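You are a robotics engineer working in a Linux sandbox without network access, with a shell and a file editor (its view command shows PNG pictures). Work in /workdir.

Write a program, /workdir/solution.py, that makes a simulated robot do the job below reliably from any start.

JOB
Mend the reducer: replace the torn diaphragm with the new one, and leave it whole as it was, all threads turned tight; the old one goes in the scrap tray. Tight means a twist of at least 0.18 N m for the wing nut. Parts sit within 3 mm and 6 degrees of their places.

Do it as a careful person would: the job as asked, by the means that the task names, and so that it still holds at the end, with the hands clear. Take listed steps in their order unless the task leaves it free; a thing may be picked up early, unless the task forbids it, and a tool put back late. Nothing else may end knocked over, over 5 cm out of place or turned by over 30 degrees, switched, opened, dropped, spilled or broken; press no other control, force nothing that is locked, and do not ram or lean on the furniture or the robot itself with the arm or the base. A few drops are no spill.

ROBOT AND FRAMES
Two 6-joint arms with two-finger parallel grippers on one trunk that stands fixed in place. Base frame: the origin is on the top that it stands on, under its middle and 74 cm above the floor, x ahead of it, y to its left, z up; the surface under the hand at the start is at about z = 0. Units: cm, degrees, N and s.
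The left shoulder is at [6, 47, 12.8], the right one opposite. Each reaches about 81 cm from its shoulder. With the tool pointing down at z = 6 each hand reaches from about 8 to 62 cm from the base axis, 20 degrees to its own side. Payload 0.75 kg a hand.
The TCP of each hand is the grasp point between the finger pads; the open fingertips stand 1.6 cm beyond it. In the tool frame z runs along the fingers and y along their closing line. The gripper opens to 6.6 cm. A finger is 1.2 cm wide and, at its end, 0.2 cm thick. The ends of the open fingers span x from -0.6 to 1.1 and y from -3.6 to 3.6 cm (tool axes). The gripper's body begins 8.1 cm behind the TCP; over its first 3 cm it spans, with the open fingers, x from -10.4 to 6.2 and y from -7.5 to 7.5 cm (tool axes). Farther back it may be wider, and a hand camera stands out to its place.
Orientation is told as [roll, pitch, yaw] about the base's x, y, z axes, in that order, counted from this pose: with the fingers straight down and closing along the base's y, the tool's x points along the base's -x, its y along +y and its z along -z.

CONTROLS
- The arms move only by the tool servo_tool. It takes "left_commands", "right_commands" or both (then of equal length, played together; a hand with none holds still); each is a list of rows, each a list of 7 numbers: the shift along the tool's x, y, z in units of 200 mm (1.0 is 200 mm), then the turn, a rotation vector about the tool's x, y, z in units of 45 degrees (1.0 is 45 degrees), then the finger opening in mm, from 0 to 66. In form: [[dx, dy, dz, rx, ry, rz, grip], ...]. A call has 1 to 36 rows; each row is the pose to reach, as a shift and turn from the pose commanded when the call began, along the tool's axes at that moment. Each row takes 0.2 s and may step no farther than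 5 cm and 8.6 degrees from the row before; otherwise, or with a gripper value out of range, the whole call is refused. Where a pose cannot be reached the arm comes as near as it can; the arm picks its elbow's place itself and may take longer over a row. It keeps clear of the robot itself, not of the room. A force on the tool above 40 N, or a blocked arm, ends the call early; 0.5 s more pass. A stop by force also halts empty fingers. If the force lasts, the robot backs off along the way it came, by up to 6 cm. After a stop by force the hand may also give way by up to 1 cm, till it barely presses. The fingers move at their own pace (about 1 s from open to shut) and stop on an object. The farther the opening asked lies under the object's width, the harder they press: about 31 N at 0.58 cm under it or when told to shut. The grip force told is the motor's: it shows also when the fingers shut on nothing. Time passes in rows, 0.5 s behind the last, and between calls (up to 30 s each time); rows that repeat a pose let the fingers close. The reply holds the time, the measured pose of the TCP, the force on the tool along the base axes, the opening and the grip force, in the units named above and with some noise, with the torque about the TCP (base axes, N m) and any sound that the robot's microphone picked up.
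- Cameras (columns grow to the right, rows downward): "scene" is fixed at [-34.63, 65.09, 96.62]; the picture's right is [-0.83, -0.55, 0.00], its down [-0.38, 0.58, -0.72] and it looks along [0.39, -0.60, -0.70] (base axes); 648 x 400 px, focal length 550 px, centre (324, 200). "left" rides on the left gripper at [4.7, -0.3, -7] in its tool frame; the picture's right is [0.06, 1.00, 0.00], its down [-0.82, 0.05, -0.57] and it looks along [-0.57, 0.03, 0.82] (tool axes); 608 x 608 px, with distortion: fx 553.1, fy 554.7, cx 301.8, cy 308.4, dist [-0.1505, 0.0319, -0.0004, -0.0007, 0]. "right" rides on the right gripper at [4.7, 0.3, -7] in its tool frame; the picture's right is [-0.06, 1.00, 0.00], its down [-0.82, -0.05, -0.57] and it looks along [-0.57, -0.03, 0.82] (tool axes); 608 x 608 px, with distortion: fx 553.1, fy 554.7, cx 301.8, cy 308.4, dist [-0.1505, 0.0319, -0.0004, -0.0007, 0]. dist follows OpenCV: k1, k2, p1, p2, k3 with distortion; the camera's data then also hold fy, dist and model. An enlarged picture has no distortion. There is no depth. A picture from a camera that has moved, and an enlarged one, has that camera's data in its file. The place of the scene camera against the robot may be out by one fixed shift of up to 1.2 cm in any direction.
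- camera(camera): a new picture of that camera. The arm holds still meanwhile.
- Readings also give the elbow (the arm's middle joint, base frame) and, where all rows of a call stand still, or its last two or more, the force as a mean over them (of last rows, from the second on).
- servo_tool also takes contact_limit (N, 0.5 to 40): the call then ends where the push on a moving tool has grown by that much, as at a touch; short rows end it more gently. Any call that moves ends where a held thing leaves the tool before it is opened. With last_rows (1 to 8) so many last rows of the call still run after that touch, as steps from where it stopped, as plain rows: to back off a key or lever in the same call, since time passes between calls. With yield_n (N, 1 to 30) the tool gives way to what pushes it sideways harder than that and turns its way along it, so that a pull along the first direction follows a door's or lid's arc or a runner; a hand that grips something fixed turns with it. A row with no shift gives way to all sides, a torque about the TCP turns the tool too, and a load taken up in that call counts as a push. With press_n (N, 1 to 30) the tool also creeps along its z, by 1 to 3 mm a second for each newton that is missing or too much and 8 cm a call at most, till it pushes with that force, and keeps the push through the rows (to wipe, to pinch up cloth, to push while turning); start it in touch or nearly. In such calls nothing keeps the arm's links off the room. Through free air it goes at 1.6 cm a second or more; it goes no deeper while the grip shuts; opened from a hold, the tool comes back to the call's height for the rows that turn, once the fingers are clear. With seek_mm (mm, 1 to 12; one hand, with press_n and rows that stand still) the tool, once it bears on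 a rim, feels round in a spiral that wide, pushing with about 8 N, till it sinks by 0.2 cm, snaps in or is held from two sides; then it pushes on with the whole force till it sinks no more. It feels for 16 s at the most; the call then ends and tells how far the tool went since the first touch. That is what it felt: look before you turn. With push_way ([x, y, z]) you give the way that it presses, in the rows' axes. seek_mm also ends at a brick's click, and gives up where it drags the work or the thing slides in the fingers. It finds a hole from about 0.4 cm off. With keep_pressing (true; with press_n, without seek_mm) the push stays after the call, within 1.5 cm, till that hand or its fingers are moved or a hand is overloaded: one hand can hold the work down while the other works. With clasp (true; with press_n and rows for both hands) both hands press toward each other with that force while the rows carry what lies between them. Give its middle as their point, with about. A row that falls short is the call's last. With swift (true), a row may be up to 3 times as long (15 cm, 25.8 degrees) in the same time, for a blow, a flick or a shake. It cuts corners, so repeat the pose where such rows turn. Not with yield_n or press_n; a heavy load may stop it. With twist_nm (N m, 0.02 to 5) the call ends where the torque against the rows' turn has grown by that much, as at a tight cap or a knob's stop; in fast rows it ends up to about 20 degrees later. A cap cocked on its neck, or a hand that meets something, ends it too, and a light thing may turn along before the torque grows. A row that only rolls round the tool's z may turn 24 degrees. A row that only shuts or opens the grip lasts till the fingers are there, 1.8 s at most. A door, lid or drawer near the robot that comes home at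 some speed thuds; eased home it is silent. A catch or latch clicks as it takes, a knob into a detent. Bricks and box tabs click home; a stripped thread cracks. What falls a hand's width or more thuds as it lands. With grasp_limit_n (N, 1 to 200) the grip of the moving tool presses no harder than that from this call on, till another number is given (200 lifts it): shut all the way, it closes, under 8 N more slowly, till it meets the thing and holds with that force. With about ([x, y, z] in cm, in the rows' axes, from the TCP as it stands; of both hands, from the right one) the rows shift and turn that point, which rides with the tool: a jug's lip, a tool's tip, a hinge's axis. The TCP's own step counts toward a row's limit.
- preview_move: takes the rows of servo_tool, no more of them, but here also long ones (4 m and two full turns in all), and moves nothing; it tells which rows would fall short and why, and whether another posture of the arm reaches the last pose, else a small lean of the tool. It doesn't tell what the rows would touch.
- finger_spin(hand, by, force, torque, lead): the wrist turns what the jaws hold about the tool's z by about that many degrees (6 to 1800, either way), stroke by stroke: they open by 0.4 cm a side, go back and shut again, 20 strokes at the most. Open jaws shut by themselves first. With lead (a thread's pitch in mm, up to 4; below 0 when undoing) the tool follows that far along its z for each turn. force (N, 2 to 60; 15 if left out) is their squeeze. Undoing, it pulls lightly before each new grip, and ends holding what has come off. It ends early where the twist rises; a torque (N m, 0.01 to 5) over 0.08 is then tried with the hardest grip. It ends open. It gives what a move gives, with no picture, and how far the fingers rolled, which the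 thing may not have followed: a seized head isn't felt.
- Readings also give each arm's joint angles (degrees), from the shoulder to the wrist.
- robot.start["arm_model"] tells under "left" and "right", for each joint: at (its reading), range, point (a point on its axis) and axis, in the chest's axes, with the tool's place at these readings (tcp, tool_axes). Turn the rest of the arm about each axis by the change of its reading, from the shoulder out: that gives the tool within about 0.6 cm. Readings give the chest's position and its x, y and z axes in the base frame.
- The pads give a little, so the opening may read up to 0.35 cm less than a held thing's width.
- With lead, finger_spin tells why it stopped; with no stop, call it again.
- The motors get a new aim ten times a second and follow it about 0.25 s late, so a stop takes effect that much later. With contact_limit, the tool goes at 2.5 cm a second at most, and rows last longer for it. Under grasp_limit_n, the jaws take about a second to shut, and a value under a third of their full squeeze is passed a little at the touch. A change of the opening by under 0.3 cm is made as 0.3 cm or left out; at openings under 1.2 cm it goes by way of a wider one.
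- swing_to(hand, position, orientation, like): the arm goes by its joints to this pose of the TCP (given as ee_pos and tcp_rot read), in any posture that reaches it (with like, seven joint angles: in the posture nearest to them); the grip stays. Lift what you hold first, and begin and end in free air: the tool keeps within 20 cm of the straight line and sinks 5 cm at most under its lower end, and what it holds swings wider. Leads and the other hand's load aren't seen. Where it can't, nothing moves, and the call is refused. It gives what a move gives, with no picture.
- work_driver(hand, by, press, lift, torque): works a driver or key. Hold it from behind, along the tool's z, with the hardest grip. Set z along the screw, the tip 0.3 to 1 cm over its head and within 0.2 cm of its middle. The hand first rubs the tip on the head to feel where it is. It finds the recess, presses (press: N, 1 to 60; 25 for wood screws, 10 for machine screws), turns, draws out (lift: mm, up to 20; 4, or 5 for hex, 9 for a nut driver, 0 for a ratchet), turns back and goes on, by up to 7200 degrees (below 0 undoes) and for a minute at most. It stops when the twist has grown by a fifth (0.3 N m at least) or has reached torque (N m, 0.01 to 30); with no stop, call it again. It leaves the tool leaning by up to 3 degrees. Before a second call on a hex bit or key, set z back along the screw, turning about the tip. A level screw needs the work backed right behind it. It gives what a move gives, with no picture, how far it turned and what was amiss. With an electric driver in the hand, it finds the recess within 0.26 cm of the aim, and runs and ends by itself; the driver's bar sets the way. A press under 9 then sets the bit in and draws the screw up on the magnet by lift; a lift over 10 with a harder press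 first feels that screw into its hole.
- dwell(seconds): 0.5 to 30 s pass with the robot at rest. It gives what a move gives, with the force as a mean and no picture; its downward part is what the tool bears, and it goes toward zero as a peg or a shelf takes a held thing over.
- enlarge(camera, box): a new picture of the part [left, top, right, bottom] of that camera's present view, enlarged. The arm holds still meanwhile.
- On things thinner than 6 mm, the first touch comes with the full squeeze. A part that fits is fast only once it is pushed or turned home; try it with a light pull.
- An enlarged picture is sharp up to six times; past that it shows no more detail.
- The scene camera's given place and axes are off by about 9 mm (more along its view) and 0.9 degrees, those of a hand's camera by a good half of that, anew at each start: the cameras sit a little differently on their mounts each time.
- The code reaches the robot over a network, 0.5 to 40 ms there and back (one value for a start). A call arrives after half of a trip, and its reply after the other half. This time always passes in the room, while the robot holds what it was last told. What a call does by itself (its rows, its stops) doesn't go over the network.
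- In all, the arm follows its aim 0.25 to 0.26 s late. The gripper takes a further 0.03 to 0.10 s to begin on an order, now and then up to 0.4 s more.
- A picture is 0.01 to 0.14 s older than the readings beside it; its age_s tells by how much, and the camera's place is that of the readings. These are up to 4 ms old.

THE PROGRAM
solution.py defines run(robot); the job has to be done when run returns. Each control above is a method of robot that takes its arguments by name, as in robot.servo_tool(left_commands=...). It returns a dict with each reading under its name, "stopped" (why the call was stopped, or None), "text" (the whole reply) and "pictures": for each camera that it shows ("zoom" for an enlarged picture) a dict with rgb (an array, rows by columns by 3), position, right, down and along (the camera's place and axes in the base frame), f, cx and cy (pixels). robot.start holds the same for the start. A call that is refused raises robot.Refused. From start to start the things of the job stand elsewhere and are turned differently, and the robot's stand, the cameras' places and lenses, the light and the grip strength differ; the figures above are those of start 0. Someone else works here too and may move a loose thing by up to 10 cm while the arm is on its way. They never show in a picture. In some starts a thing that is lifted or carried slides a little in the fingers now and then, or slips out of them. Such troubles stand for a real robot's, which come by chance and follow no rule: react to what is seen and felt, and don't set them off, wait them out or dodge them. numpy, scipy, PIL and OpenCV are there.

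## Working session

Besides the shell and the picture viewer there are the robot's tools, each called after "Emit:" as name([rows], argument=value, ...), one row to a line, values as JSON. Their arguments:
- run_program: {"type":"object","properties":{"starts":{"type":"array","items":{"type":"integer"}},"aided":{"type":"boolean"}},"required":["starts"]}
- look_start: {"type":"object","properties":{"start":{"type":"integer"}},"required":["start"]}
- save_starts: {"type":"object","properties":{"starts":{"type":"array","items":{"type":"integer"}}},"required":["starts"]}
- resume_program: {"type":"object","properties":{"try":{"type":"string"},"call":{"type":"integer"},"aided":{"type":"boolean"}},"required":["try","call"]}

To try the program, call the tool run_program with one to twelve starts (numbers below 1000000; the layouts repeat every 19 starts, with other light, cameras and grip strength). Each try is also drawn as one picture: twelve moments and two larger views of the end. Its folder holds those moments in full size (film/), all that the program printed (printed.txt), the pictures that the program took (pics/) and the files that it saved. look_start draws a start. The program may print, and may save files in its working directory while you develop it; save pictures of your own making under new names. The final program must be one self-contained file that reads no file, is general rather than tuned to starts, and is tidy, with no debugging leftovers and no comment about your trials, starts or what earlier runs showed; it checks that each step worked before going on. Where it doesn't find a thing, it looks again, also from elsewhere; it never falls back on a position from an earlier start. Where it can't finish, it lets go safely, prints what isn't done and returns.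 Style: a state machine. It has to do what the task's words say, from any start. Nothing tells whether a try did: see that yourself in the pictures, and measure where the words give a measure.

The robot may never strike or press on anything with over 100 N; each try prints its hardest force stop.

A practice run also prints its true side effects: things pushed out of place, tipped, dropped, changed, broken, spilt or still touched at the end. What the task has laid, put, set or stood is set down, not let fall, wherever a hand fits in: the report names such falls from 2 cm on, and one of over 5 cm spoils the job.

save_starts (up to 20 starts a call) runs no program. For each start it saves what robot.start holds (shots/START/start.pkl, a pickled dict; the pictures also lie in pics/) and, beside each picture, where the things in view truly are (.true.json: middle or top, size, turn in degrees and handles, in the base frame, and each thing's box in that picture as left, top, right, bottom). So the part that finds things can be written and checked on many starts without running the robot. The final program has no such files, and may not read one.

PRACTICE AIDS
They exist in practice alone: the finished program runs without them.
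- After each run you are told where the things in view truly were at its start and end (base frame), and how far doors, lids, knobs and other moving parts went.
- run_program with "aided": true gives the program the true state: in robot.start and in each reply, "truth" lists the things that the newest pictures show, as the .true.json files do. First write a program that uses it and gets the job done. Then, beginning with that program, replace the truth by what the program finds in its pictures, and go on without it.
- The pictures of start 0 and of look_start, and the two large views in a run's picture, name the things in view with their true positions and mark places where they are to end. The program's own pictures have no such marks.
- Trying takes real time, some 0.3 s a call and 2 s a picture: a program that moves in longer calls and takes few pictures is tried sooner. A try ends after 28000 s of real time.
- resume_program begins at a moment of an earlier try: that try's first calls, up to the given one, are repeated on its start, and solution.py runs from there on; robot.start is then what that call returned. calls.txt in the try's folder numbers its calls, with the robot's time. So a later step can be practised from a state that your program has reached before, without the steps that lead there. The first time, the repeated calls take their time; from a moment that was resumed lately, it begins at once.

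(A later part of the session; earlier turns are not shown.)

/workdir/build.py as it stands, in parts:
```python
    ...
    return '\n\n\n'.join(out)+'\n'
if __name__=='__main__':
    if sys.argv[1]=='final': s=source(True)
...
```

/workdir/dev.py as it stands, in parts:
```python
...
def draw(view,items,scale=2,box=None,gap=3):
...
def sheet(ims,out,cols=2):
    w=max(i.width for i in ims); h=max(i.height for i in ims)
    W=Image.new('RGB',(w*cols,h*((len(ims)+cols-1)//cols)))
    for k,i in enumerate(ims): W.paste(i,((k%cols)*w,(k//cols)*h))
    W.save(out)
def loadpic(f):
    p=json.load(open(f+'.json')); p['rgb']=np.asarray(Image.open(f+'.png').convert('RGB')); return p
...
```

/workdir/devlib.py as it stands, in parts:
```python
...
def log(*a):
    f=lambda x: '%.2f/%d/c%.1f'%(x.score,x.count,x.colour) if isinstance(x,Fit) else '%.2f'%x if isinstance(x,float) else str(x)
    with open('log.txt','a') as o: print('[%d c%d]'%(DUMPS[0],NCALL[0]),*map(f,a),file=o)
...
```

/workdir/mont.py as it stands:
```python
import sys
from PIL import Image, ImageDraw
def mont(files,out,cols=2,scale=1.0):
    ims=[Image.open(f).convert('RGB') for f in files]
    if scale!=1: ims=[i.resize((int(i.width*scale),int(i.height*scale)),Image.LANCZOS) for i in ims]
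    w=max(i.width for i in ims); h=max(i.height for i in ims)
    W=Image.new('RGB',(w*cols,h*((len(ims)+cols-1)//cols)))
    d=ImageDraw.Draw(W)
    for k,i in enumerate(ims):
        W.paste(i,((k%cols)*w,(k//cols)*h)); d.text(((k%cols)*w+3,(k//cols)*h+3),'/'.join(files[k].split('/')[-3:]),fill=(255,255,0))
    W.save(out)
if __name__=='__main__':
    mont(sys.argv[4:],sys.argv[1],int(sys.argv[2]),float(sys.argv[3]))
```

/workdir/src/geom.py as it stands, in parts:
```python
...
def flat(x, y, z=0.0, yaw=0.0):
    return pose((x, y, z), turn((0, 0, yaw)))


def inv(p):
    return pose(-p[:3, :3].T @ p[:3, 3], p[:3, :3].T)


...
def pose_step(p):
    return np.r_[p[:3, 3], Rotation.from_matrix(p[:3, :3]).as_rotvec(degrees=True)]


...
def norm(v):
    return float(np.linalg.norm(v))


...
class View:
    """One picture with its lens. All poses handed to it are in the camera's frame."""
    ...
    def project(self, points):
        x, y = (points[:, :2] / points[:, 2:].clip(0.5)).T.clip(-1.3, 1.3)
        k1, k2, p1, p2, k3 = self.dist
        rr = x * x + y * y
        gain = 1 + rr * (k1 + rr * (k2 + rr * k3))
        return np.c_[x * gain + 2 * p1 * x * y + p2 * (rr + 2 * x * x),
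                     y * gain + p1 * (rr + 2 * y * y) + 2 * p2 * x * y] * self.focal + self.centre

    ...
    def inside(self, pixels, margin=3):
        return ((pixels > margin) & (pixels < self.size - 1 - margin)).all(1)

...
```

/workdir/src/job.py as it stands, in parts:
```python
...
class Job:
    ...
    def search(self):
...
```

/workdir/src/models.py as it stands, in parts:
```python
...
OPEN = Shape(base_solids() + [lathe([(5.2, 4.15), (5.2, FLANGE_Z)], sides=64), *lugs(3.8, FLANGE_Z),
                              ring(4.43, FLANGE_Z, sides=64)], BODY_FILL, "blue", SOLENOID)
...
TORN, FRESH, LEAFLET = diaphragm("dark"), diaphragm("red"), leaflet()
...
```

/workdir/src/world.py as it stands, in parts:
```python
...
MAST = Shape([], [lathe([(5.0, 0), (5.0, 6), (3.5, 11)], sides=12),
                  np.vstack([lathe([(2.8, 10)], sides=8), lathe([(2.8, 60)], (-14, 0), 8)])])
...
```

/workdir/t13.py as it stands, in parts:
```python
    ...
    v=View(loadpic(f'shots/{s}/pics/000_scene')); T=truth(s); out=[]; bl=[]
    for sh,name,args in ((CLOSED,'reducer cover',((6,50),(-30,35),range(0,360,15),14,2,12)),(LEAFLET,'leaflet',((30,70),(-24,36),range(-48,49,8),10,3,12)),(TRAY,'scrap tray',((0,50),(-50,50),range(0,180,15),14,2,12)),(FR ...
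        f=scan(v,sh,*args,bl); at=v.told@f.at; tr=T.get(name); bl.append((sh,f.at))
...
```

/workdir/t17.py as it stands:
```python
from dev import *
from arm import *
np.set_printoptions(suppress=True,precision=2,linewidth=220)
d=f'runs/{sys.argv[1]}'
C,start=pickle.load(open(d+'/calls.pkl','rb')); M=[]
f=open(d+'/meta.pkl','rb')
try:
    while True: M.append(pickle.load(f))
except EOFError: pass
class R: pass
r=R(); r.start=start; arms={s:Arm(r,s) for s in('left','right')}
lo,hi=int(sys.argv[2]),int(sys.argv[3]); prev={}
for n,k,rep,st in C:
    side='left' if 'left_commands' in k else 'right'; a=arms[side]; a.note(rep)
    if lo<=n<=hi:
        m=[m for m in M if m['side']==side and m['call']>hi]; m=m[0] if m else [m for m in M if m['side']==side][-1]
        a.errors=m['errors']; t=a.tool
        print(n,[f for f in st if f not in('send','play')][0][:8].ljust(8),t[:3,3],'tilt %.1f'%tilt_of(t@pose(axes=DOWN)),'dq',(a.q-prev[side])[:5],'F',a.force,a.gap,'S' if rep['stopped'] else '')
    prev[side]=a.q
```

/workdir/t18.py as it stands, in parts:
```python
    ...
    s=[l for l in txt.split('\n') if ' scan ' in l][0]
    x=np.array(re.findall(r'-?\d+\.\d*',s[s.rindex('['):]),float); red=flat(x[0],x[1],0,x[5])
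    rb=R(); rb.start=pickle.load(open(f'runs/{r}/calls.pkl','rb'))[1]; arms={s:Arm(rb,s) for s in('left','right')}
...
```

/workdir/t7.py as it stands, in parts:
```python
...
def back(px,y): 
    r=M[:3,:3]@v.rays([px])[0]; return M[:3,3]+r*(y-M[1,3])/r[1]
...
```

View /workdir/runs/036_start33/film.png

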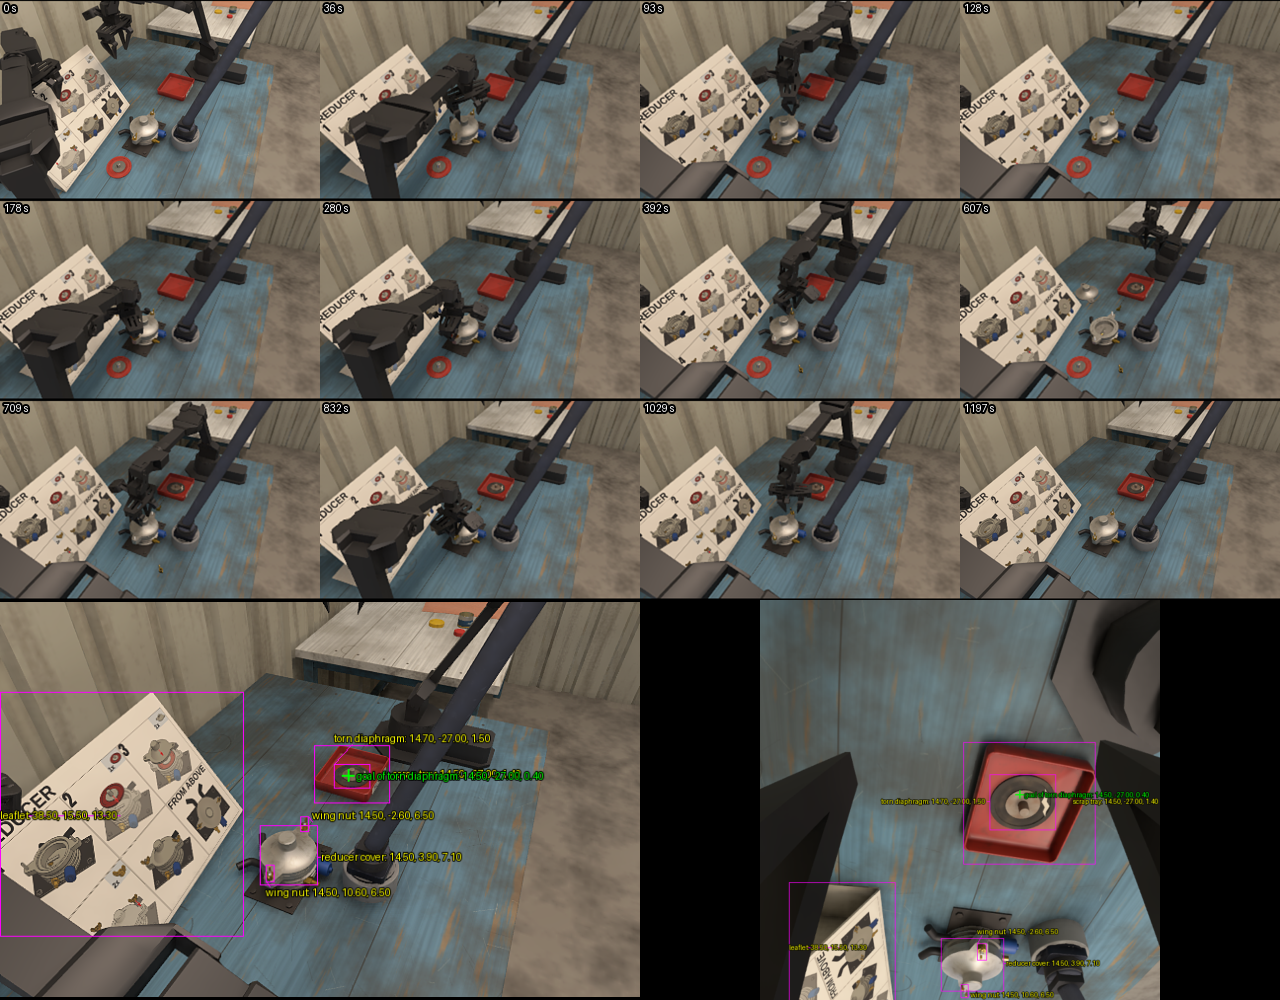

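```bash
cd /workdir && ls runs/036_start33/film runs/036_start33/pics | grep -E "scene|^[0-9]+.*(jpg|png)" | grep -v -E "left|right" | tr '\n' ' '; grep -E "scan|STOPPED|SOUND" runs/036_start33/log.txt | cut -c1-150; python3 mont.py tmp/m.png 4 0.6 runs/036_start34/d033_* runs/036_start34/d034_* runs/036_start34/d035_* runs/036_start34/d036_* runs/036_start34/d038_* runs/036_start34/d040_* runs/036_start31/d050_* runs/036_start31/d051_*;  python3 t17.py 036_start34 302 313
```

```text
00_0s.png 01_36s.png 02_93s.png 03_128s.png 04_178s.png 05_280s.png 06_392s.png 07_607s.png 08_709s.png 09_832s.png 10_1029s.png 11_1197s.png 000_scene.json 000_scene.png 009_scene.json 009_scene.png 010_scene.json 010_scene.png 061_scene.json 061_scene.png 066_scene.json 066_scene.png [0 c7] scan 0.69/210/c0.6 0.58 [13.34  5.44 -0.01  0.01  0.03  0.4 ]
[1 c8] scan 0.57/164/c0.9 0.52 [34.06 27.84 -0.02  0.01 -0.06  3.59]
[16 c47] scan 0.80/93/c1.0 0.69 [14.75 20.75 -0.01  0.02  0.02 -0.01]
[18 c51] scan 0.67/118/c1.0 0.60 [ 13.26 -25.26   0.    -0.03   0.01   0.64]
[63 c476] STOPPED stopped in row 18 (left hand): the torque grew by the amount asked; the commanded pose is now the measured one
[73 c579] STOPPED stopped in row 11 (right hand): the torque grew by the amount asked; the commanded pose is now the measured one
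302 move     [27.17 10.1  10.18] tilt 11.6 dq [-0.02 -0.28 -5.41  0.51  5.88] F [ -5.1 -11.7  -4.4] 1.17 
304 move     [27.14 10.08 10.74] tilt 11.2 dq [-0.01  0.51 -2.09  0.1   1.9 ] F [ -7.7 -16.7  -3.9] 1.17 
305 move     [ 27.86 -20.71  10.83] tilt 11.7 dq [-20.63 -54.36  84.2   -0.22 -30.33] F [ 6.1  6.6 -1.4] 1.11 
306 move     [ 27.84 -20.63   4.99] tilt 12.2 dq [  0.11   6.05   6.01  -0.07 -12.51] F [-1.1  0.7  8.6] 1.11 
308 move     [ 28.05 -20.69   4.63] tilt 12.9 dq [-0.    0.31  0.6  -0.91 -1.56] F [ 0.  -1.5 14.4] 0.92 
309 settle   [ 28.   -20.7    4.43] tilt 12.6 dq [ 0.04  0.35 -0.    0.   -0.03] F [-5.8 -7.7 11.6] 0.87 
310 settle   [ 28.17 -20.25   4.51] tilt 12.1 dq [ 0.02  0.84 -1.37  0.8   1.  ] F [-5.4 -7.1 11.1] 0.85 
311 settle   [ 28.14 -20.28   4.47] tilt 12.4 dq [ 0.01 -0.2   0.42 -0.03 -0.6 ] F [3.9 4.  6.4] 0.85 
312 settle   [ 27.73 -20.77   4.4 ] tilt 12.3 dq [ 0.1  -0.86  1.24 -0.38 -0.19] F [ 6.4  5.5 -2.7] 0.85 
313 trim     [ 27.85 -20.68   4.4 ] tilt 13.0 dq [-0.07 -0.1   0.27  0.02 -0.94] F [-0.2  0.1 10.9] 0.85 
```

View /workdir/tmp/m.png

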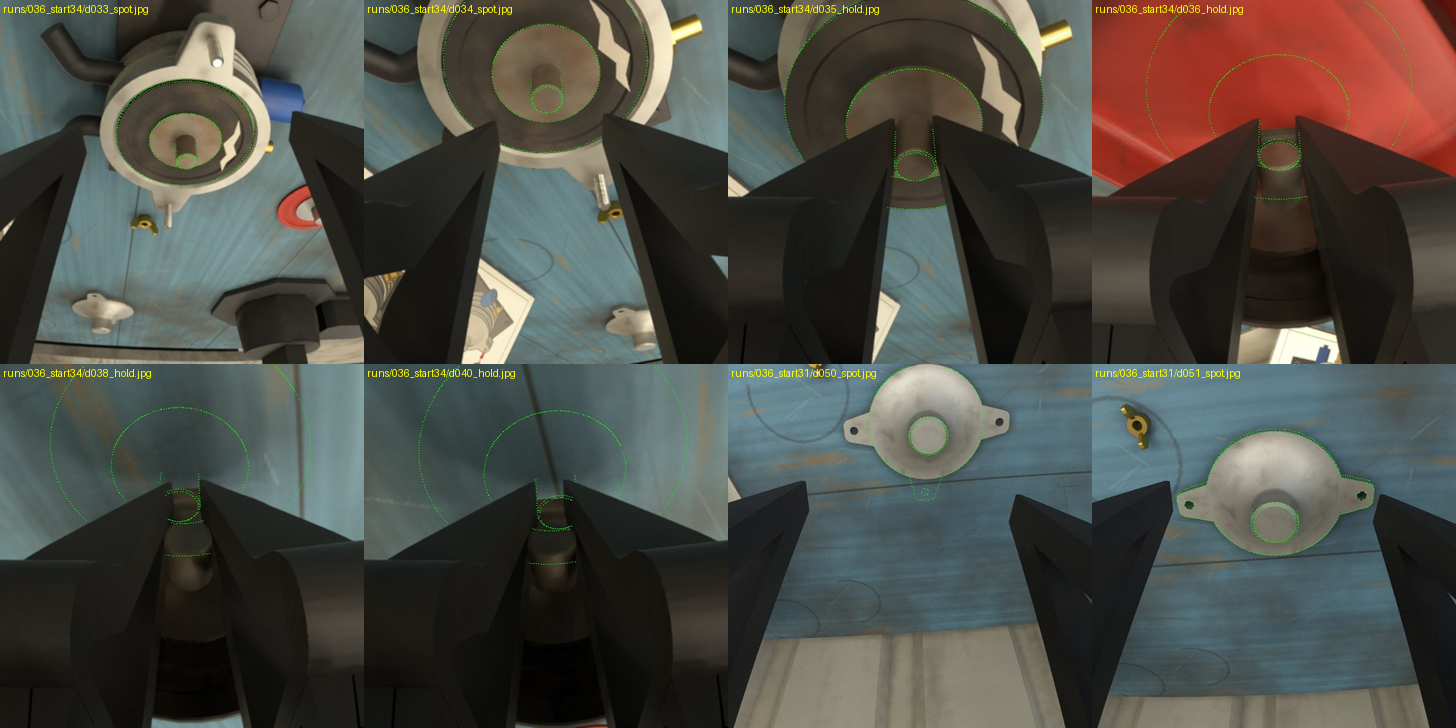

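```bash
cd /workdir && for r in runs/036_*; do echo $r $(grep scan $r/log.txt | sed -n 2p | cut -c8-100); done; python3 mont.py tmp/m.png 2 1 runs/036_start33/pics/000_scene.png runs/036_start33/d001_* runs/036_start33/pics/061_scene.png runs/036_start33/film/11*
```

```text
runs/036_start25 scan 0.58/275/c0.9 0.55 [36.14 20.49 0.01 0.12 0.05 -0.91]
runs/036_start29 scan 0.82/252/c0.9 0.78 [50.12 11.52 0.03 -0.28 0.11 6. ]
runs/036_start30 scan 0.58/178/c0.7 0.53 [37.85 21.32 -0. -0.01 -0.01 4.97]
runs/036_start31 scan 0.58/222/c0.9 0.54 [39.9 6.13 0. -0.01 0.06 10.56]
runs/036_start33 scan 0.57/164/c0.9 0.52 [34.06 27.84 -0.02 0.01 -0.06 3.59]
runs/036_start34 scan 0.58/336/c0.9 0.55 [51.92 17.19 -0.01 -0.06 -0. 2. ]
runs/036_start35 scan 0.73/303/c0.9 0.69 [41.26 -0.25 0. 0.19 0.08 -7.1 ]
runs/036_start36 scan 0.46/313/c0.7 0.44 [33.32 13.57 -0. 0.01 -0.02 8.46]
runs/036_start37 scan 0.31/320/c0.7 0.29 [43.07 8.1 -0.03 0.02 0.01 4.76]
runs/036_start38 scan 0.94/305/c1.0 0.90 [43.91 0.07 0.01 -0.23 0.17 1.53]
runs/036_start43 scan 0.68/277/c0.9 0.64 [52.74 -4.42 -0.01 -0.2 0.07 15.13]
runs/036_start47 scan 0.62/273/c0.8 0.59 [34.97 -5.1 -0.02 -0.22 -0.04 -1.06]
```

View /workdir/tmp/m.png

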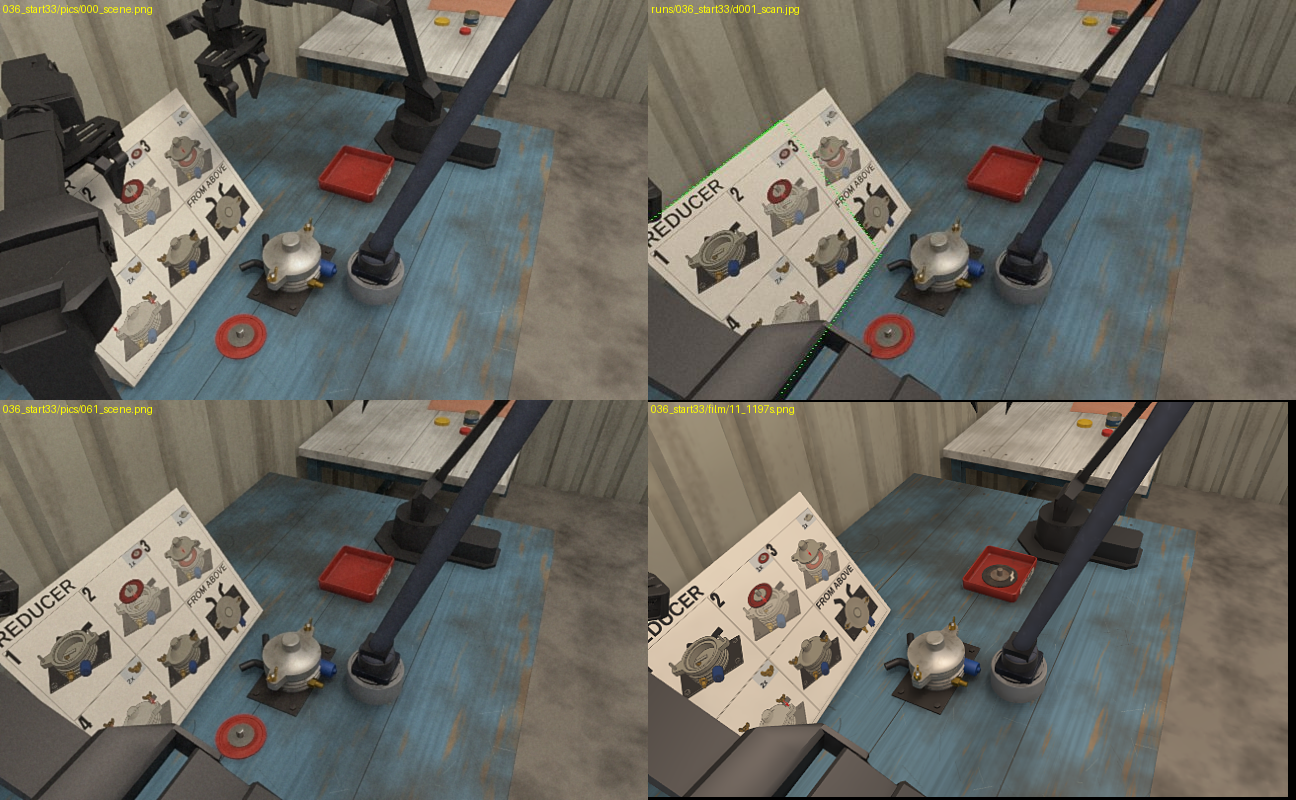

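```bash
cd /workdir && cat > t21.py <<'E'
from dev import *
from job import *
import re
np.set_printoptions(suppress=True,precision=1,linewidth=220)
def truth(n):
    out={}
    for f in glob.glob(f'shots/{n%19}/pics/*.true.json')+glob.glob(f'shots/{100+(n-100)%19}/pics/*.true.json'):
        j=json.load(open(f)); j=j if isinstance(j,list) else j.get('things',j)
        for t in j: out[t['name']]=t
    return out
def data():
    for d in sorted(glob.glob('runs/03[2-9]_start*')+glob.glob('runs/04*_start*')):
        fs=sorted(glob.glob(d+'/pics/*_scene.png'))
        if len(fs)<3 or not os.path.exists(d+'/log.txt'): continue
        s=[l for l in open(d+'/log.txt') if ' scan ' in l]
        if not s: continue
        s=s[0]; x=np.array(re.findall(r'-?\d+\.\d*',s[s.rindex('['):]),float)
        yield d,int(d.split('start')[1]),loadpic(fs[2][:-4]),flat(x[0],x[1],0,x[5])
if __name__=='__main__':
    ims=[]
    for d,n,pic,red in data():
        T=truth(n)
        if 'leaflet' not in T: continue
        off=red[:2,3]-T['reducer cover']['centre'][:2]; t=T['leaflet']; ref=flat(*(t['centre'][:2]+off),0,t['yaw']+90)
        o=[]
        for k in (0,9):
            p=dict(pic)
            if k: p['rgb']=cv2.morphologyEx(pic['rgb'],cv2.MORPH_CLOSE,np.ones((k,k),np.uint8))
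            view=View(p); back=inv(view.told); step=12
            guesses=[back@flat(x,y,0,yaw) for x in range(0,66,step) for y in range(-48,49,step) for yaw in range(-48,49,8)]
            guesses=[g for g in guesses if g[2,3]>20 and view.inside(view.project(g[None,:3,3]),-20)[0]]
            bl=[(MAST,back),(OPEN,back@red)]
            fit=view.search(LEAFLET,guesses,0.65*step*view.focal[0]/min(g[2,3] for g in guesses),[3,3,.1,.3,.3,10],bl,3,12)
            e=pose_step(inv(ref)@view.told@fit.at)[[0,1,5]]
            o+=['%.2f'%fit.merit,e]
        print(d[5:],*o,flush=True)
        if norm(e[:2])>2.5: ims.append(draw(view,[(LEAFLET,fit.at),(LEAFLET,back@ref)],0.7))
    if ims: sheet(ims[:9],'tmp/m.png',3)
E
time python3 t21.py
```

```text
032_start12 0.90 [ 0.6 -0.2  0.3] 0.88 [ 0.7 -0.2  0.3]
032_start4 0.80 [ 0.2 -0.2  0.6] 0.76 [ 0.2 -0.2  0.7]
032_start5 0.54 [-1.5  0.4  1.1] 0.49 [-0.9  0.7  3.5]
032_start6 0.70 [ 1.3  0.4 -1.9] 0.67 [ 1.3  0.5 -1.7]
033_start13 0.63 [0.4 0.4 0.4] 0.59 [0.4 0.4 0.4]
033_start4 0.80 [ 0.2 -0.2  0.6] 0.76 [ 0.1 -0.2  0.7]
033_start5 0.54 [-1.5  0.5  1.1] 0.49 [-0.9  0.7  3.5]
033_start8 0.56 [ 2.8  0.3 -0.7] 0.52 [ 2.8  0.3 -0.7]
034_start20 0.91 [ 0.2 -0.5  0.1] 0.90 [ 0.3 -0.6  0.1]
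034_start21 0.64 [-0.3  0.3  0.5] 0.60 [-0.3  0.3  0.4]
034_start22 0.66 [ 1.9 -0.  -1.3] 0.59 [ 1.9 -0.  -1.4]
034_start8 0.55 [ 2.8  0.3 -0.7] 0.52 [ 2.8  0.3 -0.7]
035_start21 0.64 [-0.3  0.3  0.5] 0.60 [-0.3  0.3  0.4]
035_start23 0.61 [ 0.1 -0.6  0.1] 0.64 [ 0.1 -0.6  0.3]
035_start25 0.55 [ 1.  -0.1 -1. ] 0.56 [ 0.9 -0.1 -1. ]
035_start26 0.69 [ 2.5 -0.2 -1.7] 0.63 [ 2.7 -0.2 -2.2]
035_start27 0.62 [-0.9 -0.2  1.8] 0.59 [-0.9 -0.2  1.8]
035_start28 0.69 [-0.6 -0.4 -1.5] 0.64 [-0.7 -0.4 -1.6]
036_start25 0.55 [ 0.9 -0.1 -0.9] 0.56 [ 0.9 -0.1 -1. ]
036_start29 0.78 [0.  0.1 1. ] 0.75 [0.1 0.1 1. ]
036_start30 0.53 [-2.9 14.6 -1. ] 0.51 [-3.2 -0.4 -1.1]
036_start31 0.54 [ 1.  -0.2 -0.4] 0.53 [ 0.9 -0.  -0.1]
036_start33 0.52 [-0.7 13.   0.6] 0.47 [-0.8 13.1  0.7]
036_start34 0.55 [-0.6 -0.3 -0. ] 0.51 [-0.6 -0.3  0.1]
036_start35 0.69 [ 1.1 -0.7 -2.1] 0.63 [ 1.2 -0.7 -2.2]
036_start36 0.44 [-1.5 -2.  -0.5] 0.35 [-1.3 18.6 -0.3]
036_start37 0.29 [-0.6 -0.1  1.8] 0.33 [-1.2  1.1 -0.5]
036_start38 0.90 [0.3 0.  0.5] 0.89 [0.3 0.  0.6]
036_start43 0.64 [1.1 0.1 1.1] 0.60 [1.  0.1 1.2]
036_start47 0.59 [-1.   0.1 -0.1] 0.55 [-1.   0.2  0.1]
real	1m19.142s
user	1m18.762s
sys	0m0.119s
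```

```bash
cd /workdir && ls && wc -l src/*.py && cat build.py && cat src/geom.py src/models.py
```

```text
build.py
crop.py
dev.py
devlib.py
e1.py
e2.py
e3.py
e4.py
e5.py
e6.py
ed.py
lib0.py
mk.sh
mont.py
old
pics
plot.py
runs
s1.sh
shots
solution.py
src
start0
t1.py
t10.py
t11.py
t12.py
t13.py
t14.py
t15.py
t16.py
t17.py
t18.py
t19.py
t2.py
t20.py
t21.py
t3.py
t4.py
t5.py
t6.py
t7.py
t8.py
t9.py
tmp
xlib.py
  220 src/arm.py
   64 src/chain.py
  315 src/geom.py
  417 src/hand.py
  237 src/job.py
   81 src/models.py
  190 src/world.py
 1524 total
import sys,re
PARTS='geom,models,chain,arm,world,hand,job'.split(',')
def source(final):
    out=[]
    for p in PARTS:
        s=open(f'/workdir/src/{p}.py').read()
        s=re.sub(r'(?m)^from (%s) import \*\n'%'|'.join(PARTS),'',s)
        if final: s=re.sub(r'(?m)^ *(log|dump)\(.*\n','',s)
        out.append(s.strip('\n'))
    return '\n\n\n'.join(out)+'\n'
if __name__=='__main__':
    if sys.argv[1]=='final': s=source(True)
    else: s=source(False)+''.join('\n\n'+open('/workdir/'+f).read() for f in ['devlib.py']+sys.argv[2:])
    open('/workdir/solution.py','w').write(s)
import collections
import contextlib
import enum
import itertools

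import cv2
import numpy as np
from scipy.optimize import least_squares
from scipy.spatial import ConvexHull
from scipy.spatial.transform import Rotation

# ---------------------------------------------------------------- poses (4 x 4, cm and degrees)


def pose(place=(0, 0, 0), axes=None):
    out = np.eye(4)
    out[:3, 3] = place
    if axes is not None:
        out[:3, :3] = axes
    return out


def turn(vector):
    return Rotation.from_rotvec(np.asarray(vector, float), degrees=True).as_matrix()


def flat(x, y, z=0.0, yaw=0.0):
    return pose((x, y, z), turn((0, 0, yaw)))


def inv(p):
    return pose(-p[:3, :3].T @ p[:3, 3], p[:3, :3].T)


def apply(p, points):
    return np.asarray(points, float) @ p[:3, :3].T + p[:3, 3]


def step_pose(step):
    return pose(step[:3], turn(step[3:]))


def pose_step(p):
    return np.r_[p[:3, 3], Rotation.from_matrix(p[:3, :3]).as_rotvec(degrees=True)]


def yaw_of(p):
    return np.degrees(np.arctan2(p[1, 0] - p[0, 1], p[0, 0] + p[1, 1]))


def tilt_of(p):
    return np.degrees(np.arccos(np.clip(p[2, 2], -1, 1)))


def wrap(angle, period=360.0):
    return (angle + period / 2) % period - period / 2


def norm(v):
    return float(np.linalg.norm(v))


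def ramp(value, none, full):
    return np.clip((value - none) / (full - none), 0, 1)


# ---------------------------------------------------------------- shapes made of convex solids


def lathe(profile, centre=(0, 0), sides=48, phase=0.0):
    """Corners of a solid turned about z; the profile lists (radius, height)."""
    a = np.radians(phase + np.arange(sides) * 360 / sides)
    return np.vstack([np.c_[centre[0] + r * np.cos(a), centre[1] + r * np.sin(a), np.full(sides, z)]
                      for r, z in profile])


def prism(outline, low, high):
    return np.array([(x, y, z) for z in (low, high) for x, y in outline], float)


def slab(half_x, half_y, low, high):
    return prism([(-half_x, -half_y), (half_x, -half_y), (half_x, half_y), (-half_x, half_y)], low, high)


def paired(corners):
    """A solid and its twin half a turn round."""
    return [corners, corners * (-1, -1, 1)]


class Shape:
    """Convex solids; those in `drawn` give edges to look for, and all of them hide what lies behind.

    The points in `patch` lie on its surface where that has the named colour."""

    def __init__(self, drawn, plain=(), colour=None, patch=None, crease=32.0):
        self.colour, self.patch = colour, patch
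        self.planes, self.spheres, edges, first = [], [], [], 0
        for k, corners in enumerate(list(drawn) + list(plain)):
            hull = ConvexHull(corners)
            self.planes.append(np.unique(hull.equations.round(5), axis=0))
            middle = (corners.max(0) + corners.min(0)) / 2
            self.spheres.append((middle, np.linalg.norm(corners - middle, axis=1).max()))
            if k < len(drawn):
                for face, others in enumerate(hull.neighbors):
                    for away, other in enumerate(others):
                        n1, n2 = hull.equations[face, :3], hull.equations[other, :3]
                        if other > face and n1 @ n2 < 0.99999:
                            edges.append(np.r_[np.delete(hull.simplices[face], away) + first, n1, n2, k])
                first += len(corners)
        if edges:
            edges = np.array(edges)
            self.corners = np.vstack(drawn)
            self.ends = edges[:, :2].astype(int)
            self.n1, self.n2, self.owner = edges[:, 2:5], edges[:, 5:8], edges[:, 8]
            self.sharp = (self.n1 * self.n2).sum(1) < np.cos(np.radians(crease))

    def hides(self, eye, points, owners=-1):
        """Which of the points are hidden from the eye (both in the shape's frame) or lie on another solid."""
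        rays = points - eye
        length = np.linalg.norm(rays, axis=1)
        hidden, owners = np.zeros(len(points), bool), np.broadcast_to(owners, len(points))
        for k, (planes, (middle, radius)) in enumerate(zip(self.planes, self.spheres)):
            along = rays @ (middle - eye) / length
            near = np.flatnonzero(~hidden & (norm(middle - eye) ** 2 - along ** 2 < radius ** 2))
            if len(near):
                height = planes[:, :3] @ eye + planes[:, 3] + np.where(owners[near, None] == k, 0.004, -0.004)
                slope = rays[near] @ planes[:, :3].T
                t = -height / np.where(np.abs(slope) < 1e-9, 1e-9, slope)
                enter = np.where(slope < 0, t, 0).max(1)
                leave = np.where(slope >= 0, t, np.inf).min(1)
                hidden[near] = (enter < leave) & (enter < 1)
        return hidden

    def outline(self, eye, spacing):
        """Points on the edges that show from the eye, about `spacing` radians apart, and their directions."""
        a, b = self.corners[self.ends[:, 0]], self.corners[self.ends[:, 1]]
        front1, front2 = ((eye - a) * self.n1).sum(1) > 0, ((eye - a) * self.n2).sum(1) > 0
        shown = np.flatnonzero((front1 != front2) | (self.sharp & front1))
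        a, b = a[shown], b[shown]
        span = np.linalg.norm(np.cross(a - eye, b - eye), axis=1) / ((a - eye) * (b - eye)).sum(1).clip(1e-3)
        total = np.r_[0, np.cumsum(span.clip(1e-6, 2))]
        marks = np.arange(spacing / 2, total[-1], spacing)
        k = np.searchsorted(total, marks) - 1
        part = (marks - total[k]) / (total[k + 1] - total[k])
        points = a[k] + part[:, None] * (b[k] - a[k])
        seen = ~self.hides(eye, points, self.owner[shown][k])
        return points[seen], ((b - a) / np.linalg.norm(b - a, axis=1)[:, None])[k][seen]


# ---------------------------------------------------------------- pictures


class View:
    """One picture with its lens. All poses handed to it are in the camera's frame."""

    def __init__(self, picture):
        self.rgb = np.ascontiguousarray(picture["rgb"])
        self.focal = np.array([picture["f"], picture.get("fy", picture["f"])], float)
        self.centre = np.array([picture["cx"], picture["cy"]], float) - 0.5
        self.dist = np.array(picture.get("dist", np.zeros(5)), float)
        self.size = np.array(self.rgb.shape[1::-1])
        self.told = pose(picture["position"], Rotation.from_matrix(
            np.array([picture["right"], picture["down"], picture["along"]], float).T).as_matrix())
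        self.smooth = cv2.GaussianBlur(self.rgb.astype(np.float32), (0, 0), 0.8)
        r, g, b = cv2.split(100 * np.sqrt(self.smooth / 255 + 0.02))
        self.tone = cv2.merge([(r + g + b) / 3, 0.9 * (r - b), 1.3 * (g - (r + b) / 2)])

    def coloured(self, name):
        """How much each pixel has the colour, from 0 to 1."""
        r, g, b = cv2.split(self.smooth)
        if name == "red":
            return ramp((r - np.maximum(g, b)) / (r + 20), 0.2, 0.35)
        if name == "blue":
            return ramp((b - np.maximum(r, g)) / (b + 20), 0.2, 0.35)
        if name == "brass":
            return ramp((g - b) / (r + 20), 0.18, 0.32) * ramp(r - g, -5, 5)
        if name == "pale":
            return ramp(r / np.percentile(r, 97), 0.45, 0.7) * ramp(g / (r + 1), 0.6, 0.75)
        return ramp(np.maximum(r, b), 150, 110) * ramp(np.abs(r - b) / (r + b + 20), 0.25, 0.15)

    def project(self, points):
        x, y = (points[:, :2] / points[:, 2:].clip(0.5)).T.clip(-1.3, 1.3)
        k1, k2, p1, p2, k3 = self.dist
        rr = x * x + y * y
        gain = 1 + rr * (k1 + rr * (k2 + rr * k3))
        return np.c_[x * gain + 2 * p1 * x * y + p2 * (rr + 2 * x * x),
                     y * gain + p1 * (rr + 2 * y * y) + 2 * p2 * x * y] * self.focal + self.centre

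    def rays(self, pixels):
        lens = np.array([[self.focal[0], 0, self.centre[0]], [0, self.focal[1], self.centre[1]], [0, 0, 1]])
        plane = cv2.undistortPoints(np.asarray(pixels, float).reshape(-1, 1, 2), lens, self.dist)[:, 0]
        return np.c_[plane, np.ones(len(plane))]

    def inside(self, pixels, margin=3):
        return ((pixels > margin) & (pixels < self.size - 1 - margin)).all(1)

    def shown(self, points, blockers):
        """The points' pixels, and which of them are in plain sight."""
        pixels = self.project(points)
        keep = self.inside(pixels)
        for other, other_at in blockers:
            back = inv(other_at)
            keep[keep] = ~other.hides(back[:3, 3], apply(back, points[keep]))
        return pixels, keep

    def patch(self, shape, at, blockers):
        """The pixels that should have the shape's colour."""
        if shape.colour is None:
            return np.zeros((0, 2), int)
        pixels, keep = self.shown(apply(at, shape.patch), [*blockers, (shape, at)])
        return np.round(pixels[keep]).astype(int)

    def edges(self, shape, at, blockers=(), gap=4.0):
        """Visible edge points of a shape: in its own frame, in the picture, and their normals there."""
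        points, ways = shape.outline(inv(at)[:3, 3], gap / self.focal[0])
        seen = apply(at, points)
        pixels, keep = self.shown(seen, blockers)
        ahead = self.project(seen + 0.01 * ways @ at[:3, :3].T) - pixels
        normals = ahead[:, ::-1] * (1, -1) / np.linalg.norm(ahead, axis=1).clip(1e-9)[:, None]
        return points[keep], pixels[keep], normals[keep]

    def nearest_edges(self, pixels, normals, reach):
        """Offset along each normal of the likeliest edge within reach, and its strength from 0 to 1."""
        span = int(np.ceil(reach)) + 2
        steps = np.arange(-span, span + 1, dtype=float)
        line = pixels[:, None] + steps[None, :, None] * normals[:, None]
        side = (normals[:, ::-1] * (1, -1))[:, None]
        profile = sum(cv2.remap(self.tone, (line + s * side).astype(np.float32), None, cv2.INTER_LINEAR,
                                borderMode=cv2.BORDER_REPLICATE) for s in (-1.5, 0, 1.5)) / 3
        slope = np.linalg.norm(profile[:, 2:] - profile[:, :-2], axis=2) / 2
        left, mid, right = slope[:, :-2], slope[:, 1:-1], slope[:, 2:]
        strength = np.where((mid > left) & (mid >= right), mid ** 2 / (mid ** 2 + 1.5 ** 2), 0)
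        best = (strength * np.exp(-0.5 * (steps[2:-2] / (0.7 * reach)) ** 2)).argmax(1)
        rows = np.arange(len(pixels))
        left, mid, right = left[rows, best], mid[rows, best], right[rows, best]
        fine = 0.5 * (right - left) / (2 * mid - left - right).clip(1e-6)
        return steps[2:-2][best] + fine.clip(-0.5, 0.5), strength[rows, best]

    def fit(self, shape, at, sigma, blockers=(), reach=8.0):
        """Settles a shape's edges on the picture's, keeping within about sigma (own frame) of the start."""
        start, prior = at, np.diag(1 / np.square(np.asarray(sigma, float)))
        found = Fit(at)
        for near in np.r_[np.geomspace(reach, 2.0, 6), 2.0]:
            points, pixels, normals = self.edges(shape, at, blockers)
            if len(points) < 12:
                return Fit(at)
            offset, strength = self.nearest_edges(pixels, normals, near)
            goal = pixels + offset[:, None] * normals
            slopes = np.stack([((self.project(apply(at @ step_pose(s), points)) - pixels) * normals).sum(1)
                               for s in 0.01 * np.eye(6)], axis=1) / 0.01
            for _ in range(3):
                miss = ((goal - self.project(apply(at, points))) * normals).sum(1)
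                weight = 0.25 * strength ** 2 / (1 + (miss / (0.4 * near)) ** 2) ** 2
                info = slopes.T @ (slopes * weight[:, None])
                at = at @ step_pose(np.linalg.solve(
                    info + prior, slopes.T @ (weight * miss) - prior @ pose_step(inv(start) @ at)))
            found = Fit(at, float(np.mean(strength * np.exp(-0.5 * (miss / 1.0) ** 2))), len(points), info)
        return found

    def response(self, shrink):
        """For each of twelve edge directions, how much each pixel looks like such an edge."""
        small = cv2.resize(self.tone, None, fx=1 / shrink, fy=1 / shrink, interpolation=cv2.INTER_AREA)
        gx, gy = cv2.Sobel(small, cv2.CV_32F, 1, 0) / 8, cv2.Sobel(small, cv2.CV_32F, 0, 1) / 8
        xx, xy, yy = (gx * gx).sum(2), (gx * gy).sum(2), (gy * gy).sum(2)
        maps = []
        for a in np.arange(12) * np.pi / 12:
            power = xx * np.cos(a) ** 2 + 2 * xy * np.cos(a) * np.sin(a) + yy * np.sin(a) ** 2
            like = (power / (xx + yy + 1e-6)) ** 4 * (xx + yy) / (xx + yy + 2.0 ** 2)
            like = cv2.GaussianBlur(cv2.dilate(like.astype(np.float32), np.ones((2, 2))), (0, 0), 0.8)
            maps.append(like - 0.7 * cv2.blur(like, (9, 9)))
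        return maps

    def search(self, shape, guesses, window, sigma, blockers=(), shrink=3, tries=4):
        """Slides each guess in its own plane by up to `window` pixels, then fits the best few and keeps the best."""
        span, colour = int(window / shrink), self.coloured(shape.colour)
        maps = self.response(shrink) + [cv2.resize(colour, None, fx=1 / shrink, fy=1 / shrink, interpolation=cv2.INTER_AREA)]
        maps = [cv2.copyMakeBorder(m, span, span + 1, span, span + 1, cv2.BORDER_CONSTANT, value=0) for m in maps]

        def tally(kinds, pixels):
            cells = np.round((pixels + 0.5) / shrink - 0.5).astype(int)
            return sum(maps[k][v:v + 2 * span + 1, u:u + 2 * span + 1] for k, (u, v) in zip(kinds, cells))

        ranked = []
        for at in guesses:
            points, pixels, normals = self.edges(shape, at, blockers)
            if len(points) < 12:
                continue
            pick = np.linspace(0, len(points) - 1, min(len(points), 220)).astype(int)
            bins = np.round(np.arctan2(normals[pick, 1], normals[pick, 0]) / np.pi * 12).astype(int) % 12
            patch = self.patch(shape, at, blockers)
            votes = tally(bins, pixels[pick]) / (len(pick) + 15) * (1 + 2 * tally([12] * len(patch), patch) / (len(patch) + 1))
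            middle = apply(at, points).mean(0)
            for _ in range(2):
                v, u = np.unravel_index(votes.argmax(), votes.shape)
                ray = self.rays(self.project(middle[None]) + shrink * np.array([u - span, v - span]))[0]
                ranked.append((votes[v, u], pose(ray * (middle @ at[:3, 2]) / (ray @ at[:3, 2]) - middle) @ at))
                votes[max(v - 4, 0):v + 5, max(u - 4, 0):u + 5] = -np.inf
        ranked.sort(key=lambda item: -item[0])
        fits = [self.fit(shape, at, sigma, blockers, 3.0 * shrink) for _, at in ranked[:tries]]
        for fit in fits:
            u, v = self.patch(shape, fit.at, blockers).T
            fit.colour = float(colour[v, u].mean()) if len(u) else 0.5 if shape.colour else 1.0
        return max(fits, key=lambda fit: fit.merit, default=Fit(np.eye(4)))


class Fit:
    """A shape's pose in a picture, the share of its edges that were found, their number, and its certainty."""

    def __init__(self, at, score=0.0, count=0, info=None):
        self.at, self.score, self.count, self.colour = at, score, count, 1.0
        self.info = np.zeros((6, 6)) if info is None else info

    @property
    def merit(self):
        return self.score * self.count / (self.count + 15) * (0.4 + 0.6 * min(1.0, self.colour / 0.7))
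from geom import *

# ---------------------------------------------------------------- the parts (own frames: origin under the middle, z up)

STUD_Y, STUD_TOP = 6.6, 7.1
SEAT_Z, FLANGE_Z, LUG_TOP = 4.6, 5.0, 5.6       # where diaphragm, cover and nuts rest
THREAD_TOP, PITCH = 6.23, 0.1                   # where a nut rests before its thread takes
THREAD_TURNS = (THREAD_TOP - LUG_TOP) / PITCH
TRAY_FLOOR, LEAFLET_TOP = 0.4, 26.5


def along_x(corners, y, z):
    """A turned solid laid over, so that its axis points along -x."""
    return np.c_[-corners[:, 2], corners[:, 0] + y, corners[:, 1] + z]


def ring(radius, z, centre=(0, 0), sides=48):
    """A wafer that only adds a round edge."""
    return lathe([(radius, z), (radius, z + 0.012)], centre, sides)


def rounded(half_x, half_y, radius, low, high):
    return prism([(x * (half_x - radius + radius * np.cos(a)), y * (half_y - radius + radius * np.sin(a)))
                  for x in (-1, 1) for y in (-1, 1) for a in np.radians([0, 30, 60, 90])], low, high)


def lugs(low, high):
    a = np.radians(np.linspace(16, 90, 5))
    side = [(1.67, 4.55)] + list(zip(0.43 + 0.6 * np.cos(a), 6.89 + 0.6 * np.sin(a)))
    return paired(prism(side + [(-x, y) for x, y in side], low, high))


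def base_solids():
    bolts = [lathe([(0.61, 0.3), (0.61, 0.74)], (x, y), 6, 30) for x in (-3.7, 3.7) for y in (-7.2, 7.2)]
    studs = paired(lathe([(0.3, 4.9), (0.3, STUD_TOP - 0.15), (0.19, STUD_TOP)], (0, STUD_Y), 14))
    solenoid = along_x(lathe([(1.34, 4), (1.34, 7.0), (1.15, 7.2)], sides=20), -2.0, 1.9)
    return [slab(4.99, 8.48, 0, 0.37), *bolts, *studs, solenoid]


def cover_solids(low):
    return [lathe([(5.2, low), (5.2, 0.6), (4.0, 1.3), (1.6, 2.3)], sides=64), *lugs(low, 0.6),
            lathe([(1.59, 2.0), (1.59, 4.0), (1.4, 4.2)], sides=36)]


def nut_solids():
    wing = [(0.5, 0.12), (1.15, 0.36), (1.55, 1.08), (1.46, 1.59), (1.04, 1.67), (0.5, 0.83)]
    return [lathe([(0.7, 0), (0.7, 0.85)], sides=24), ring(0.335, 0.85, sides=16),
            *paired(np.array([(x, y, z) for y, z in wing for x in (-0.14, 0.14)]))]


def diaphragm(colour):
    solids = [lathe([(4.2, 0), (4.2, 0.24)], sides=64), ring(2.21, 0.4),
              lathe([(0.61, 0.4), (0.61, 2.05), (0.56, 2.1)], sides=24)]
    return Shape(solids, [], colour, lathe([(2.8, 0.3), (3.7, 0.3)], sides=12))


def leaflet():
    sheet = np.array([(x + thick, y, z) for x, z in ((-9.65, 0), (4.9, LEAFLET_TOP)) for y in (-21, 21) for thick in (0, 0.03)])
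    margins = [(-9.75 + 14.55 * part, y, LEAFLET_TOP * part) for part in np.linspace(0.04, 0.96, 7) for y in (-19.7, -6.5, 6.5, 19.7)]
    return Shape([sheet, slab(9.6, 21, 0, 0.03)], [], "pale", np.array(margins))


def fingers(gap):
    """Both fingers in the tool's frame."""
    corners = [(0.83, 0, 1.64), (0.83, 0.13, 1.64), (-0.18, 0, 1.7), (-0.18, 0.13, 1.7),
               (1.97, 0.6, -4.36), (1.97, 2.98, -4.36), (-2.64, 0.68, -4.3), (-2.64, 2.98, -4.3)]
    return Shape([(np.array(corners) + (0, gap / 2, 0)) * (1, side, 1) for side in (-1, 1)], crease=170)


BODY_FILL = [lathe([(4.9, 0.4), (4.9, 3.9)], sides=24),
             along_x(lathe([(0.8, 4), (0.8, 5.7), (0.45, 7.2)], sides=8), 2.1, 2.4)]
SOLENOID = along_x(lathe([(1.4, 5.9), (1.4, 6.6)], sides=8), -2.0, 1.9)
CLOSED = Shape(base_solids() + [c + (0, 0, FLANGE_Z) for c in cover_solids(-1.0)], BODY_FILL, "blue", SOLENOID)
OPEN = Shape(base_solids() + [lathe([(5.2, 4.15), (5.2, FLANGE_Z)], sides=64), *lugs(3.8, FLANGE_Z),
                              ring(4.43, FLANGE_Z, sides=64)], BODY_FILL, "blue", SOLENOID)
COVER = Shape(cover_solids(0.0) + paired(ring(0.36, 0.6, (0, STUD_Y), 16)), [], "pale", lathe([(4.6, 1.05), (3.0, 1.8)], sides=10))
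NUT = Shape(nut_solids(), [], "brass", np.vstack([lathe([(0.52, 0.88), (0.73, 0.45)], sides=10),
                                                  [(x, y, 1.0) for x in (-0.16, 0.16) for y in (-1.1, 1.1)]]))
TORN, FRESH, LEAFLET = diaphragm("dark"), diaphragm("red"), leaflet()
TRAY = Shape([rounded(6.47, 7.47, 1.0, 0, 2.65), rounded(6.23, 7.23, 0.8, 2.65, 2.662)], [], "red",
             np.array([(x, y, 2.7) for x in (-5.2, -2, 2, 5.2) for y in (-6.2, -2, 2, 6.2)]))
```

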